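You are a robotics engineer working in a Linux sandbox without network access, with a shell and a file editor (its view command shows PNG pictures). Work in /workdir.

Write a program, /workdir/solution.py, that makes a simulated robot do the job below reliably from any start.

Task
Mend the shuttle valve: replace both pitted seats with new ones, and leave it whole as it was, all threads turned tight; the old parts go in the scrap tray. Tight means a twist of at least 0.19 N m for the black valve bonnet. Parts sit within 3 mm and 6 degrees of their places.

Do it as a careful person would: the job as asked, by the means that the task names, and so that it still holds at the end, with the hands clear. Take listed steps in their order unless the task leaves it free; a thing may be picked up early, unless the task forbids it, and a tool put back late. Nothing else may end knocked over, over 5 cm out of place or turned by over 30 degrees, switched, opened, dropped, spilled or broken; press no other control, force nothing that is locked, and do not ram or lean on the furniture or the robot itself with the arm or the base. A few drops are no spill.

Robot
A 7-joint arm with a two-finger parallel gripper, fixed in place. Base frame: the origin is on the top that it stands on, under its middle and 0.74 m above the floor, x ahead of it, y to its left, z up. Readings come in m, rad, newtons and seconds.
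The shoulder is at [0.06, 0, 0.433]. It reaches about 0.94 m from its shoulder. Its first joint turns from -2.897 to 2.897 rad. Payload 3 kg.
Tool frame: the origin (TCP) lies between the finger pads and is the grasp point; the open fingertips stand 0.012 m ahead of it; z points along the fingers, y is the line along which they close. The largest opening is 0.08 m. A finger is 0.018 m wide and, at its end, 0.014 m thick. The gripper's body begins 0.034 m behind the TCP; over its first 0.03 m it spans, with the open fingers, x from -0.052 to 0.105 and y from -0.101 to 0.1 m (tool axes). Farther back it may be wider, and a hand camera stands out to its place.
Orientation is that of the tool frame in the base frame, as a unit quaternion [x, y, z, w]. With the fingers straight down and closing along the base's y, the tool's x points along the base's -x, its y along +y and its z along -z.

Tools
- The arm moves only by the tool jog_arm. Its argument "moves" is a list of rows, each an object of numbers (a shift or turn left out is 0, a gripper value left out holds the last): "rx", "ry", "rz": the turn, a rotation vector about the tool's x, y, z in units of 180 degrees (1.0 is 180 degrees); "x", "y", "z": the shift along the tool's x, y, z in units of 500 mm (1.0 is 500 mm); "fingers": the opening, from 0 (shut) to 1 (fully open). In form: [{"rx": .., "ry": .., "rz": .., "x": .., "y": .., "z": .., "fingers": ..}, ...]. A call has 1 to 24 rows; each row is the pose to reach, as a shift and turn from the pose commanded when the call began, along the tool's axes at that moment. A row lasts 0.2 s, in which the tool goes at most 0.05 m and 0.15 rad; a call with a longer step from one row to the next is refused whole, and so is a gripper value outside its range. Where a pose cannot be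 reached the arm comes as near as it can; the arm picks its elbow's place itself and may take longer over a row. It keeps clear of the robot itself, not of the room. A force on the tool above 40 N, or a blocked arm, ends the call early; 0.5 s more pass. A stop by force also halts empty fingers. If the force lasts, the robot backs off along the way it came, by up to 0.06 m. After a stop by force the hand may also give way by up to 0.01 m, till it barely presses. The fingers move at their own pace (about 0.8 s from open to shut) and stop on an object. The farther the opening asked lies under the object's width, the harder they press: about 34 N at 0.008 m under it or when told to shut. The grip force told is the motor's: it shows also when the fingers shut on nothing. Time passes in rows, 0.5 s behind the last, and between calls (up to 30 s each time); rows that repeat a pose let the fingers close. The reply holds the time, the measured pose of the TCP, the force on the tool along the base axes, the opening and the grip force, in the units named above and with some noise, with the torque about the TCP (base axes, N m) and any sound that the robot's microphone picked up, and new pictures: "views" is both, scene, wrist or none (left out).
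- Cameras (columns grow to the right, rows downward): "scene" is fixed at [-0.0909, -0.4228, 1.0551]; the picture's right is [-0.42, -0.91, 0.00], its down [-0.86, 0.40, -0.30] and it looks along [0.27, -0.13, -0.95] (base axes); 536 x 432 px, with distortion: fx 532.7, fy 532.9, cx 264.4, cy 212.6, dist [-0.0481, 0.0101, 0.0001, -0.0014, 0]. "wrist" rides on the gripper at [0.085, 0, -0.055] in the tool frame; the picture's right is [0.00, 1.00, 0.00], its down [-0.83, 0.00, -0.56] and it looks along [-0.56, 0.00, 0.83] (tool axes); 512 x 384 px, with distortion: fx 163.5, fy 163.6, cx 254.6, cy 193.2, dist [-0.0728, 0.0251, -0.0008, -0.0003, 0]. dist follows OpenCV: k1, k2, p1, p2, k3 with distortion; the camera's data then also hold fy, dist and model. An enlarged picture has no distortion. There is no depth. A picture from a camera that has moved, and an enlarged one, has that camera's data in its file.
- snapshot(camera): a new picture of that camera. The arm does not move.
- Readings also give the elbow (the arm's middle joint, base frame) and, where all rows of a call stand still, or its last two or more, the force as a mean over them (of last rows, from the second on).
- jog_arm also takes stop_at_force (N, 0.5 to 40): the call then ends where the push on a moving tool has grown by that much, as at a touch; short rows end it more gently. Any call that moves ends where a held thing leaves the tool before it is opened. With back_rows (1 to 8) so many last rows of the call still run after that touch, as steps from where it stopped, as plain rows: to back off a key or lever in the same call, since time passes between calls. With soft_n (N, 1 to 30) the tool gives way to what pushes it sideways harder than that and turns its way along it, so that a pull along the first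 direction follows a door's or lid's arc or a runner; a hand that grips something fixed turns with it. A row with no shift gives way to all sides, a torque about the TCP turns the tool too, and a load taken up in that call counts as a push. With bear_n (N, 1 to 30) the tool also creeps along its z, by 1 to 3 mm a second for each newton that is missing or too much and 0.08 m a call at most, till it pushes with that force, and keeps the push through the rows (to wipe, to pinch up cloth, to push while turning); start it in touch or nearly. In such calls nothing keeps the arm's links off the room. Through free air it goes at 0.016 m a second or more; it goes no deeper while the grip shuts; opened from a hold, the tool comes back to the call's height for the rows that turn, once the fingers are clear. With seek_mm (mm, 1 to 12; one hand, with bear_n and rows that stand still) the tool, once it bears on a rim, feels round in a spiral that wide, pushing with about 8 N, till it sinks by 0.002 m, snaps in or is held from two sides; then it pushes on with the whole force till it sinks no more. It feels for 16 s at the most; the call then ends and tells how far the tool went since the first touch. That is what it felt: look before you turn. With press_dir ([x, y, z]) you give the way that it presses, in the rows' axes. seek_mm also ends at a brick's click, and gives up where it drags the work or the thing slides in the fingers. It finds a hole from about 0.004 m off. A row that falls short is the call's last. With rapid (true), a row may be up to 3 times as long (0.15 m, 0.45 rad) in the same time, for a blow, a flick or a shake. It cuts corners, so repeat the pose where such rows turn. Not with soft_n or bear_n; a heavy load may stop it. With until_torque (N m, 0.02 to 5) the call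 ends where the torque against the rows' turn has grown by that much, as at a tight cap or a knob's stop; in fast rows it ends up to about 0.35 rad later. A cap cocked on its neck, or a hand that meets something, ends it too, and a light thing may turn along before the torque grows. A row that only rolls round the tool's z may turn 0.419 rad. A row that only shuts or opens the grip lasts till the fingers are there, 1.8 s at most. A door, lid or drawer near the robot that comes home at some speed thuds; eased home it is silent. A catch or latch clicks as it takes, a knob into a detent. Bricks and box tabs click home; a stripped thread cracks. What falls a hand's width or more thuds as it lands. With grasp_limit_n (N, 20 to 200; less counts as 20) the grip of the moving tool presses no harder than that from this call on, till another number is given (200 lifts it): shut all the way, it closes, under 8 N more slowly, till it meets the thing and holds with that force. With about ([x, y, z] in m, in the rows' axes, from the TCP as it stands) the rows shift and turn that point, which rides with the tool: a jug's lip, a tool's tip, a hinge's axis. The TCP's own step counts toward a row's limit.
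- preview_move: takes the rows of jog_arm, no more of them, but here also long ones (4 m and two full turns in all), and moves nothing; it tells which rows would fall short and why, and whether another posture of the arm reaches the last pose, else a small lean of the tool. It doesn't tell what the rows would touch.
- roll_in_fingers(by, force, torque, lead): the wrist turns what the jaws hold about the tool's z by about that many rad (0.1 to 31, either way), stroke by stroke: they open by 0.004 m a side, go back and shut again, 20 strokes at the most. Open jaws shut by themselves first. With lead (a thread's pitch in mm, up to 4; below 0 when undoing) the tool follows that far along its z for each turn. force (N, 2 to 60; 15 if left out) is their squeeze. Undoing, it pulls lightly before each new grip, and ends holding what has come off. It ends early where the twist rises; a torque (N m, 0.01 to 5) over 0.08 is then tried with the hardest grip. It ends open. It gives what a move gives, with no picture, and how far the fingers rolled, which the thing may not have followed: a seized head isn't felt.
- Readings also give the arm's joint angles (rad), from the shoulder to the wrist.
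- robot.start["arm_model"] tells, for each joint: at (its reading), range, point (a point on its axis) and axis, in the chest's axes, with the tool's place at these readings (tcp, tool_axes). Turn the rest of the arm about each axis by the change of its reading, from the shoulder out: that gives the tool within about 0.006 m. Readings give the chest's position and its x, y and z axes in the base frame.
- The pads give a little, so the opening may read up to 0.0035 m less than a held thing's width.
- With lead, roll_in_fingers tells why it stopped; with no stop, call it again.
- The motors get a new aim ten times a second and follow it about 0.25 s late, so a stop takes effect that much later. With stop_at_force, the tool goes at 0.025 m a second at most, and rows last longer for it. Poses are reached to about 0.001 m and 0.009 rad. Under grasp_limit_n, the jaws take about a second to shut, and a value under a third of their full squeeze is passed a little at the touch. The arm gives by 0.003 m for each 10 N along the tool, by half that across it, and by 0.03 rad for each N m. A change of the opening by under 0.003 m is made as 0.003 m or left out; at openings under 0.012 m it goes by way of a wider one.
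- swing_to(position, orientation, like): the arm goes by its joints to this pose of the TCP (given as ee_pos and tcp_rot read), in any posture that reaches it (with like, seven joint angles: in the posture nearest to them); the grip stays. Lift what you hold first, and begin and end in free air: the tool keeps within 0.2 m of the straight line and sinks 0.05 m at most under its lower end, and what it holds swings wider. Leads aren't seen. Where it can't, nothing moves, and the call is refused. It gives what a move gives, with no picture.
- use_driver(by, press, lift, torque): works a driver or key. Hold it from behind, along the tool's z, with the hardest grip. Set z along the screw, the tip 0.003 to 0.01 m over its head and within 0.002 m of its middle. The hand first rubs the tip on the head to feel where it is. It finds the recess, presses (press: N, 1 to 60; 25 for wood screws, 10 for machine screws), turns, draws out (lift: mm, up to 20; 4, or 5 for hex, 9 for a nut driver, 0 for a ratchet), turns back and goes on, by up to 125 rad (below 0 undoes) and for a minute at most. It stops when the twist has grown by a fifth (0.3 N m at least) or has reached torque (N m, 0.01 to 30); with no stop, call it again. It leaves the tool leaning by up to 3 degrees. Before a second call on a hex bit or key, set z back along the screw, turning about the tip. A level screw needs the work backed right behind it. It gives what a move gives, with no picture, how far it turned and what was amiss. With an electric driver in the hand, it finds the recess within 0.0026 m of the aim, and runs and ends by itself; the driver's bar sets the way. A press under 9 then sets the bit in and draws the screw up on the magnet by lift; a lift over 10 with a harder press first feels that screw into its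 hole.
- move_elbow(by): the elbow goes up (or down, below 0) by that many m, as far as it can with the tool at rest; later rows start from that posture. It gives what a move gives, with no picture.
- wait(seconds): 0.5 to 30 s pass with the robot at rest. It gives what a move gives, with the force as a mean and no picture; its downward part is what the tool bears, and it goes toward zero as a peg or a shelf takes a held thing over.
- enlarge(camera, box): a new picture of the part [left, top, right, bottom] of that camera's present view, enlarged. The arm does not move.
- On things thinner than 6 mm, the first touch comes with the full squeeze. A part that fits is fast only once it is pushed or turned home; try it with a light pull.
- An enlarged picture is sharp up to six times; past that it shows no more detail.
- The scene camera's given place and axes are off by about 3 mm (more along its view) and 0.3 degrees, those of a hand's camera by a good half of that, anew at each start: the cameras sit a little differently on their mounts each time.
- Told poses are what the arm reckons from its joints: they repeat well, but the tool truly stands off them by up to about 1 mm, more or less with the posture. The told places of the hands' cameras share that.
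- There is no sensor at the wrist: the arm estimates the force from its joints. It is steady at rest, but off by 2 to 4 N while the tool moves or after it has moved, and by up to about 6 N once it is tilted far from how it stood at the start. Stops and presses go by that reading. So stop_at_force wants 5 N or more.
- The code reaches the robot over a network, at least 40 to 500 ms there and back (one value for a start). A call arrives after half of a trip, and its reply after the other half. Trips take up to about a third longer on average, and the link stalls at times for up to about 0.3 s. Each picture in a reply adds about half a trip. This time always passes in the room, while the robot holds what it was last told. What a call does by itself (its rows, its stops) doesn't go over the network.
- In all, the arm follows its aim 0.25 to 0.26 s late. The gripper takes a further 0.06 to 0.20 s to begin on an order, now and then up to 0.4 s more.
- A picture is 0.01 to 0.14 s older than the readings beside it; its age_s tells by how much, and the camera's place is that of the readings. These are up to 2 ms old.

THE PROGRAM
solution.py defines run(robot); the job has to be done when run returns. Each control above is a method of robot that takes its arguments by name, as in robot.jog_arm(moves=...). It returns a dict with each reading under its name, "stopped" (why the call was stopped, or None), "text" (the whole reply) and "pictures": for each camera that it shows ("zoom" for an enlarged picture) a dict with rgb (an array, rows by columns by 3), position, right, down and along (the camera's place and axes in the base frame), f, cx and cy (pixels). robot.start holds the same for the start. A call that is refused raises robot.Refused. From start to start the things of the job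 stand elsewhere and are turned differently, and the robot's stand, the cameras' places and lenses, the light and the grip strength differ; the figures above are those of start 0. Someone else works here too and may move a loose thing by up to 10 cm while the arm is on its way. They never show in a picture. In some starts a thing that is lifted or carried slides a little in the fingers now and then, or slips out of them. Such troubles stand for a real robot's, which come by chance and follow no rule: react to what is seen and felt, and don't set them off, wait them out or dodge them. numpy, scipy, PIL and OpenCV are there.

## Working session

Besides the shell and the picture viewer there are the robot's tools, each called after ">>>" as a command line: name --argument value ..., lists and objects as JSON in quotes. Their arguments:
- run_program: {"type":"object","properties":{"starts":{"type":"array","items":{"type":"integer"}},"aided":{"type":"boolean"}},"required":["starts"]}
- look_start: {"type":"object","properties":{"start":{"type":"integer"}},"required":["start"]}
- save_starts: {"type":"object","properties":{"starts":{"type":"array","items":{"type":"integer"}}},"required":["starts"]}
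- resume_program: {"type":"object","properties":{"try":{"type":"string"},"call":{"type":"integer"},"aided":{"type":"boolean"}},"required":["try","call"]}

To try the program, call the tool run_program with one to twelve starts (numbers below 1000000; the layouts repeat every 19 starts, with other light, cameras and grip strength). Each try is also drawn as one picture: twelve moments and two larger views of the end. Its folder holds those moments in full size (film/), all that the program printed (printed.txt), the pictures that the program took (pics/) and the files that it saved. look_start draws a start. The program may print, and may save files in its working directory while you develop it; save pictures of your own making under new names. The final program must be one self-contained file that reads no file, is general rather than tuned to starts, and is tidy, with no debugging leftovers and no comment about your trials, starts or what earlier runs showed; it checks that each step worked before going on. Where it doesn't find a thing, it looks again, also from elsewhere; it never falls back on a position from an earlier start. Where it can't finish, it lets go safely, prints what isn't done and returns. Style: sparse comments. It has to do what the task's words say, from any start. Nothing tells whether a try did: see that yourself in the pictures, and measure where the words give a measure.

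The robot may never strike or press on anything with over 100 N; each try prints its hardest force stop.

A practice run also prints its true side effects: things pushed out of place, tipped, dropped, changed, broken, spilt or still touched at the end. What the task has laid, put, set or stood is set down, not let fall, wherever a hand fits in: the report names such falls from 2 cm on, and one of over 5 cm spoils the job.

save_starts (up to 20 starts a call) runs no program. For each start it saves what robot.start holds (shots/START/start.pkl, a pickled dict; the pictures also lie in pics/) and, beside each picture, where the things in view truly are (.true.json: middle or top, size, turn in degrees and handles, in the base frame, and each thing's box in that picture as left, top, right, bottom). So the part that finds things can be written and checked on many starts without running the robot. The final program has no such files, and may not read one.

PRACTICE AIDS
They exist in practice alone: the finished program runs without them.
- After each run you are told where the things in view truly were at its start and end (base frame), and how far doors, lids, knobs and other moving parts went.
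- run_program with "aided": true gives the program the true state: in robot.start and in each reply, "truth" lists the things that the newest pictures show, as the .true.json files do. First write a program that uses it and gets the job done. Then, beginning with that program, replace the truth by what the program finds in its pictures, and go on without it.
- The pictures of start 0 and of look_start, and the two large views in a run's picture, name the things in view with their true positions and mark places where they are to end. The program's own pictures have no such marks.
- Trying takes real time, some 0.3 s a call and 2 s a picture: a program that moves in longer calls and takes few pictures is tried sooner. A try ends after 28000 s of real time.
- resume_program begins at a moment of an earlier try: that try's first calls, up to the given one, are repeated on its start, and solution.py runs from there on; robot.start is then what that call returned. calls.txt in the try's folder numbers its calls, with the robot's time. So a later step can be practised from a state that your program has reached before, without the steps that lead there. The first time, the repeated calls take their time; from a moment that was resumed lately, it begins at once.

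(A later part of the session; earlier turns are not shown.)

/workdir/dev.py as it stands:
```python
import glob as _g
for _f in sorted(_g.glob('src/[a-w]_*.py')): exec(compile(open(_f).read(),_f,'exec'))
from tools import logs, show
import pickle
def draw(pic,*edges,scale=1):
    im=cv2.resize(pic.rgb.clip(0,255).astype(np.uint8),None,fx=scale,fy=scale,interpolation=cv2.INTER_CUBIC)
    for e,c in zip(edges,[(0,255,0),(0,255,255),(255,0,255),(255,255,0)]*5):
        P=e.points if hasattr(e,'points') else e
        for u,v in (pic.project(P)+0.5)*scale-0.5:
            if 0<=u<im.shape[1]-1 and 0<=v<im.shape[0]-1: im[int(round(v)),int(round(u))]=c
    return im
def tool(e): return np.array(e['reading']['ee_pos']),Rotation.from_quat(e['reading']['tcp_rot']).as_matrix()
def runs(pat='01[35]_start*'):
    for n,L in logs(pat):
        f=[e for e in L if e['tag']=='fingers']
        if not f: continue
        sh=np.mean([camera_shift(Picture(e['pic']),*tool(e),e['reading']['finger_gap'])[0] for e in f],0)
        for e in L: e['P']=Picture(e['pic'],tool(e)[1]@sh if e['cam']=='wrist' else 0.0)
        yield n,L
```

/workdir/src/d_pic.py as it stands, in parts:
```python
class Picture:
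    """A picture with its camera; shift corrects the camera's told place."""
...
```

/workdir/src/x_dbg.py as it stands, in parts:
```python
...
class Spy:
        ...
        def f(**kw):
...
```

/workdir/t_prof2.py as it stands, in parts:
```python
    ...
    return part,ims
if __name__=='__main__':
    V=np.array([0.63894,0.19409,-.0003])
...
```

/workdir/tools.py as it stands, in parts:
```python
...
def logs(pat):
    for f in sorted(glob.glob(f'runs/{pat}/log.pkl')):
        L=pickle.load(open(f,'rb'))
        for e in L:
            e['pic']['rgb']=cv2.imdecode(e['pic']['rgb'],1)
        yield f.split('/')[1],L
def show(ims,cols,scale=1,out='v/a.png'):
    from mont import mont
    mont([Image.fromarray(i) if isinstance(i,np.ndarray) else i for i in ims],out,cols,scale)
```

```bash
cd /workdir && cat > tr.sh <<'E'
#!/bin/bash
# tr.sh RUN [sed range]
cat runs/$1*/trace.txt | sed -E 's/ q \[[^]]*\]//; s/\[.(zoom|pictures|true|truth).*$//; s/, /,/g' | cut -c1-${W:-170} | sed -n "${2:-1,\$}p"
E
chmod +x tr.sh; ./tr.sh 016
```

```text
  #1 swing t 3.9 [0.0667,-0.5824,0.4001] F [-1.8,-0.5,-1.2] Mz -0.24 g 0.0801  
calibrated True [ 1.82442912 -0.76955478  2.44520474]
  #5 swing t 7.5 [0.346,-0.5084,0.3998] F [-0.4,-2.2,0.2] Mz -0.12 g 0.0801  
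{'name': 'scrap tray','top': [0.287,-0.236,0.004],'size': [0.132,0.092],'yaw': -125.0}
== unscrew
  #8 jog_a t 10.1 [0.3444,-0.5081,0.4] F [0.7,-2.1,-0.6] Mz -0.09 g 0.058  
  #9 swing t 13.9 [0.1445,-0.6898,0.1864] F [2.6,-2.6,-0.2] Mz 0.03 g 0.058  
     match BONNET sup 0.68 foot [144.0,-692.5,53.7] d [-1.0,-2.5,-0.3] tilt 0.0 yaw -90.1
  #11 swing t 20.3 [0.1439,-0.6924,0.1867] F [0.6,-2.8,-0.4] Mz 0.11 g 0.058  
     match BONNET sup 0.67 foot [146.7,-690.7,53.6] d [2.7,1.8,-0.1] tilt 0.0 yaw -90.0
  #13 jog_a t 22.7 [0.1462,-0.6906,0.1469] F [1.6,-2.1,0.6] Mz 0.05 g 0.058  
  #14 jog_a t 24.6 [0.1469,-0.6903,0.1215] F [-0.5,-2.1,-0.2] Mz 0.09 g 0.058  
  #15 jog_a t 26.6 [0.1463,-0.6896,0.1213] F [-0.1,-0.7,1.8] Mz -0.1 g 0.0359  
  #16 jog_a t 32.0 [0.1443,-0.6909,0.1224] F [2.4,4.5,1.6] Mz 0.0 g 0.0359  
  #17 jog_a t 36.6 [0.1462,-0.6897,0.1223] F [-0.5,-1.2,1.2] Mz 0.0 g 0.0359  
  #18 jog_a t 42.0 [0.1446,-0.6908,0.1233] F [0.9,4.6,2.7] Mz -0.1 g 0.0359  
  #19 jog_a t 46.9 [0.146,-0.6899,0.123] F [-1.0,0.0,0.3] Mz -0.05 g 0.0359  
  #20 jog_a t 52.4 [0.1449,-0.6906,0.1239] F [0.8,4.3,2.2] Mz 0.09 g 0.0359  
  #21 jog_a t 57.1 [0.1466,-0.6895,0.1237] F [0.0,2.1,0.6] Mz 0.03 g 0.0359  
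  #22 jog_a t 62.5 [0.1439,-0.6911,0.1249] F [-1.1,3.6,0.4] Mz -0.11 g 0.0359  
  #23 jog_a t 68.0 [0.1459,-0.69,0.1248] F [-3.5,-0.6,0.6] Mz 0.02 g 0.0359  
  #24 jog_a t 73.5 [0.145,-0.6906,0.1254] F [-0.2,4.8,2.0] Mz -0.28 g 0.0359  
  #25 jog_a t 78.3 [0.1462,-0.6898,0.1257] F [-0.1,-1.4,-0.4] Mz -0.05 g 0.0359  
  #26 jog_a t 83.8 [0.1441,-0.6909,0.1266] F [2.2,7.0,2.6] Mz -0.06 g 0.0359  
  #27 jog_a t 88.8 [0.1466,-0.6895,0.126] F [-3.1,-0.4,-0.9] Mz -0.03 g 0.0359  
  #28 jog_a t 94.3 [0.1441,-0.691,0.1271] F [0.2,3.4,-0.6] Mz -0.06 g 0.0359  
  #29 jog_a t 99.5 [0.1463,-0.6896,0.127] F [-1.7,2.1,0.1] Mz -0.11 g 0.0359  
  #30 jog_a t 105.0 [0.1441,-0.6909,0.128] F [0.9,8.4,-1.0] Mz -0.03 g 0.0359  
  #31 jog_a t 107.2 [0.1441,-0.6909,0.128] F [0.3,4.3,-1.7] Mz -0.05 g 0.0359 stopped in row 7: the force on the tool changed by as much a 
  #32 jog_a t 108.2 [0.1441,-0.6909,0.128] F [0.1,4.6,-1.8] Mz -0.06 g 0.0359  
  #33 jog_a t 113.3 [0.1467,-0.6896,0.1279] F [-1.4,3.5,0.7] Mz -0.16 g 0.0359  
  #34 jog_a t 118.8 [0.1444,-0.6919,0.1283] F [1.7,2.2,0.6] Mz -0.15 g 0.0359  
  #35 jog_a t 121.4 [0.1437,-0.6924,0.1348] F [0.6,-1.7,-5.9] Mz -0.15 g 0.0359  
  #36 jog_a t 122.9 [0.1437,-0.6925,0.1517] F [0.7,-1.8,-5.3] Mz -0.03 g 0.0359  
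  #37 jog_a t 124.8 [0.1439,-0.6923,0.2015] F [-0.1,-1.9,-5.4] Mz -0.04 g 0.0359  
== park
park [ 0.2  -0.38  0.  ] 0.0978590443401558
  #38 swing t 126.8 [0.2211,-0.5371,0.1899] F [-0.1,-1.4,-3.6] Mz 0.02 g 0.0359  
  #39 swing t 128.8 [0.1999,-0.3796,0.2004] F [-0.8,-4.0,-5.0] Mz -0.08 g 0.0359  
  #40 swing t 130.0 [0.2001,-0.3804,0.1783] F [-0.1,-1.9,-4.8] Mz 0.0 g 0.0359  
     match BONNET sup 0.41 foot [202.1,-379.8,108.7] d [1.9,0.7,-1.6] tilt 0.6 yaw -89.9
== lower  
  #42 jog_a t 133.2 [0.1976,-0.3799,0.0904] F [-0.1,-2.5,-2.4] Mz 0.08 g 0.0359  
  #43 jog_a t 135.3 [0.198,-0.3804,0.0705] F [0.3,-1.7,-1.7] Mz -0.06 g 0.0359  
== let_go bonnet 
  #44 jog_a t 136.8 [0.1982,-0.3808,0.0704] F [-0.4,-2.4,-2.2] Mz -0.07 g 0.0519  
  #45 jog_a t 138.7 [0.198,-0.3808,0.1281] F [2.1,-2.9,-1.7] Mz -0.03 g 0.0519  
     match BONNET sup 0.64 foot [197.3,-381.5,-0.2] d [-2.7,-1.5,-0.2] tilt 0.0 yaw -89.8
  #47 jog_a t 141.4 [0.1981,-0.3804,0.2028] F [-0.4,-3.1,-1.7] Mz -0.04 g 0.0519  
== scrap old upper seat 
== pick old upper seat 
  #48 jog_a t 142.7 [0.1982,-0.3806,0.2026] F [-0.5,-3.0,-1.7] Mz -0.03 g 0.0459  
  #49 swing t 144.7 [0.1918,-0.5532,0.1978] F [0.9,-0.5,-0.9] Mz -0.05 g 0.0459  
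  #50 swing t 146.6 [0.1446,-0.69,0.174] F [1.2,-1.3,-0.7] Mz -0.06 g 0.0459  
     match SEAT sup 0.77 foot [143.9,-692.4,92.7] d [-1.1,-2.4,-0.3] tilt 0.0 yaw -0.0
  #52 jog_a t 148.5 [0.1442,-0.692,0.1442] F [-1.7,-1.0,1.1] Mz -0.06 g 0.0459  
     match SEAT sup 0.80 foot [144.0,-692.6,92.5] d [0.1,-0.2,-0.2] tilt 0.0 yaw -0.0
  #54 jog_a t 150.2 [0.1437,-0.6932,0.1329] F [0.5,-1.8,-1.0] Mz -0.12 g 0.0459  
  #55 jog_a t 152.0 [0.1442,-0.692,0.1082] F [0.5,-2.1,0.6] Mz -0.05 g 0.0459  
  #56 jog_a t 153.5 [0.1441,-0.6919,0.1084] F [0.6,-2.1,0.8] Mz -0.02 g 0.023  
  #57 jog_a t 154.9 [0.1441,-0.6915,0.1231] F [0.9,-1.6,-2.7] Mz -0.14 g 0.023  
  #58 jog_a t 156.8 [0.144,-0.6915,0.1739] F [0.5,-3.0,-2.1] Mz -0.09 g 0.023  
  #59 swing t 160.3 [0.2634,-0.5015,0.201] F [0.3,-3.5,-2.4] Mz 0.07 g 0.023  
  #60 swing t 163.5 [0.2645,-0.2678,0.2003] F [1.0,-3.0,-1.5] Mz 0.06 g 0.023  
  #61 swing t 165.1 [0.2651,-0.2678,0.1258] F [1.0,-2.1,-0.1] Mz 0.01 g 0.023  
     match SEAT sup 0.78 foot [265.2,-269.1,110.0] d [-0.2,-1.5,0.1] tilt 0.5 yaw -144.9
     match TRAY sup 0.49 foot [289.0,-236.2,0.1] d [2.0,-0.2,0.1] tilt 0.0 yaw -124.9
== lower  
  #64 jog_a t 168.5 [0.2664,-0.2655,0.0556] F [-0.7,-3.3,0.2] Mz 0.04 g 0.023  
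  #65 jog_a t 171.3 [0.2676,-0.2662,0.0199] F [-1.2,-1.4,0.4] Mz 0.06 g 0.023  
== let_go old upper seat 
  #66 jog_a t 172.6 [0.2675,-0.2662,0.0197] F [-1.0,-2.1,0.7] Mz 0.06 g 0.0399  
  #67 jog_a t 174.3 [0.2675,-0.2663,0.0607] F [1.3,-2.2,-2.9] Mz -0.06 g 0.0399  
     match SEAT sup 0.80 foot [267.9,-267.6,3.7] d [0.6,-0.2,-0.4] tilt 0.0 yaw -144.9
  #69 jog_a t 176.3 [0.2679,-0.266,0.132] F [-0.8,-3.2,-2.6] Mz -0.12 g 0.0399  
== pick shuttle 
  #70 jog_a t 177.6 [0.2681,-0.2659,0.1321] F [-0.5,-2.9,-2.7] Mz -0.12 g 0.032  
  #71 swing t 179.7 [0.2741,-0.4962,0.1385] F [1.2,-1.3,-0.6] Mz -0.07 g 0.032  
  #72 swing t 182.0 [0.1445,-0.6896,0.1708] F [0.7,-2.2,-1.3] Mz -0.03 g 0.032  
     match SHUTTLE sup 0.67 foot [146.9,-691.6,67.0] d [1.9,-1.6,-0.0] tilt 0.0 yaw -0.0
  #74 jog_a t 183.8 [0.147,-0.6918,0.1367] F [0.2,-2.9,-1.3] Mz -0.12 g 0.032  
     match SHUTTLE sup 0.71 foot [147.1,-691.5,66.6] d [0.2,0.2,-0.3] tilt 0.0 yaw -0.0
  #76 jog_a t 185.5 [0.1474,-0.6913,0.1245] F [0.6,-0.5,0.9] Mz 0.08 g 0.032  
  #77 jog_a t 187.1 [0.1472,-0.6919,0.1063] F [0.1,-3.3,1.1] Mz -0.08 g 0.032  
  #78 jog_a t 188.5 [0.1471,-0.6918,0.1064] F [-0.3,-3.0,1.1] Mz -0.08 g 0.0088  
  #79 jog_a t 190.0 [0.1471,-0.6917,0.1215] F [0.4,-2.0,-0.7] Mz -0.03 g 0.0088  
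  #80 jog_a t 191.9 [0.147,-0.6914,0.1705] F [0.3,-0.5,-3.4] Mz -0.01 g 0.0088  
== insert shuttle  
  #81 swing t 194.3 [0.1398,-0.5792,0.1559] F [-0.4,-2.7,-0.1] Mz -0.21 g 0.0 the held thing left the tool; the commanded pose is now the  ['heard: thud']
  #82 wait t 195.6 [0.1403,-0.5795,0.1554] F [0.2,-2.6,0.0] Mz -0.22 g 0.0  
!! insert a part slipped out of the fingers
  #83 jog_a t 196.9 [0.1399,-0.5795,0.1998] F [0.0,-3.4,-1.2] Mz -0.12 g 0.0  
== pick shuttle 
SEARCH shuttle
[{'name': 'brass shuttle','centre': [0.207,-0.566,0.01],'size': [0.02,0.02,0.039],'yaw': -68.0,'tilt': 90,'foot_top_z': [-0.003,0.024]},{'name': 'brass shuttle','centre':
!! pick search: [{'name': 'brass shuttle','centre': [0.207,-0.566,0.01],'size': [0.02,0.02,0.039],'yaw': -68.0,'tilt': 90,'foot_top_z': [-0.003,0.024]}]
```

```bash
cd /workdir && cat > fits.py <<'E'
# fits.py RUN [call numbers or part names] -> v/a.png
from dev import *
import sys
def panels(run,sel,scale=1):
    for n,L in logs(run+'*'):
        for e in L:
            F=e.get('fits',[])
            if str(e['n']) in sel or any(f['part'] in sel for f in F) or e['tag'] in sel:
                pic=Picture(e['pic'])
                if F: pic.position=F[-1]['cam']
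                im=draw(pic,*[f['pts'] for f in F],scale=scale)
                cv2.putText(im,'%s #%d '%(n,e['n'])+' '.join('%s %.2f'%(f['part'],f['support']) for f in F),(4,14),0,.45,(255,255,0),1)
                yield im
if __name__=='__main__':
    ims=list(panels(sys.argv[1],sys.argv[2:])); print(len(ims)); show(ims[:12],3 if len(ims)<10 else 4,1 if len(ims)<10 else .75)
E
python fits.py 016 10 41 46 62 63 73
```

```text
6
```

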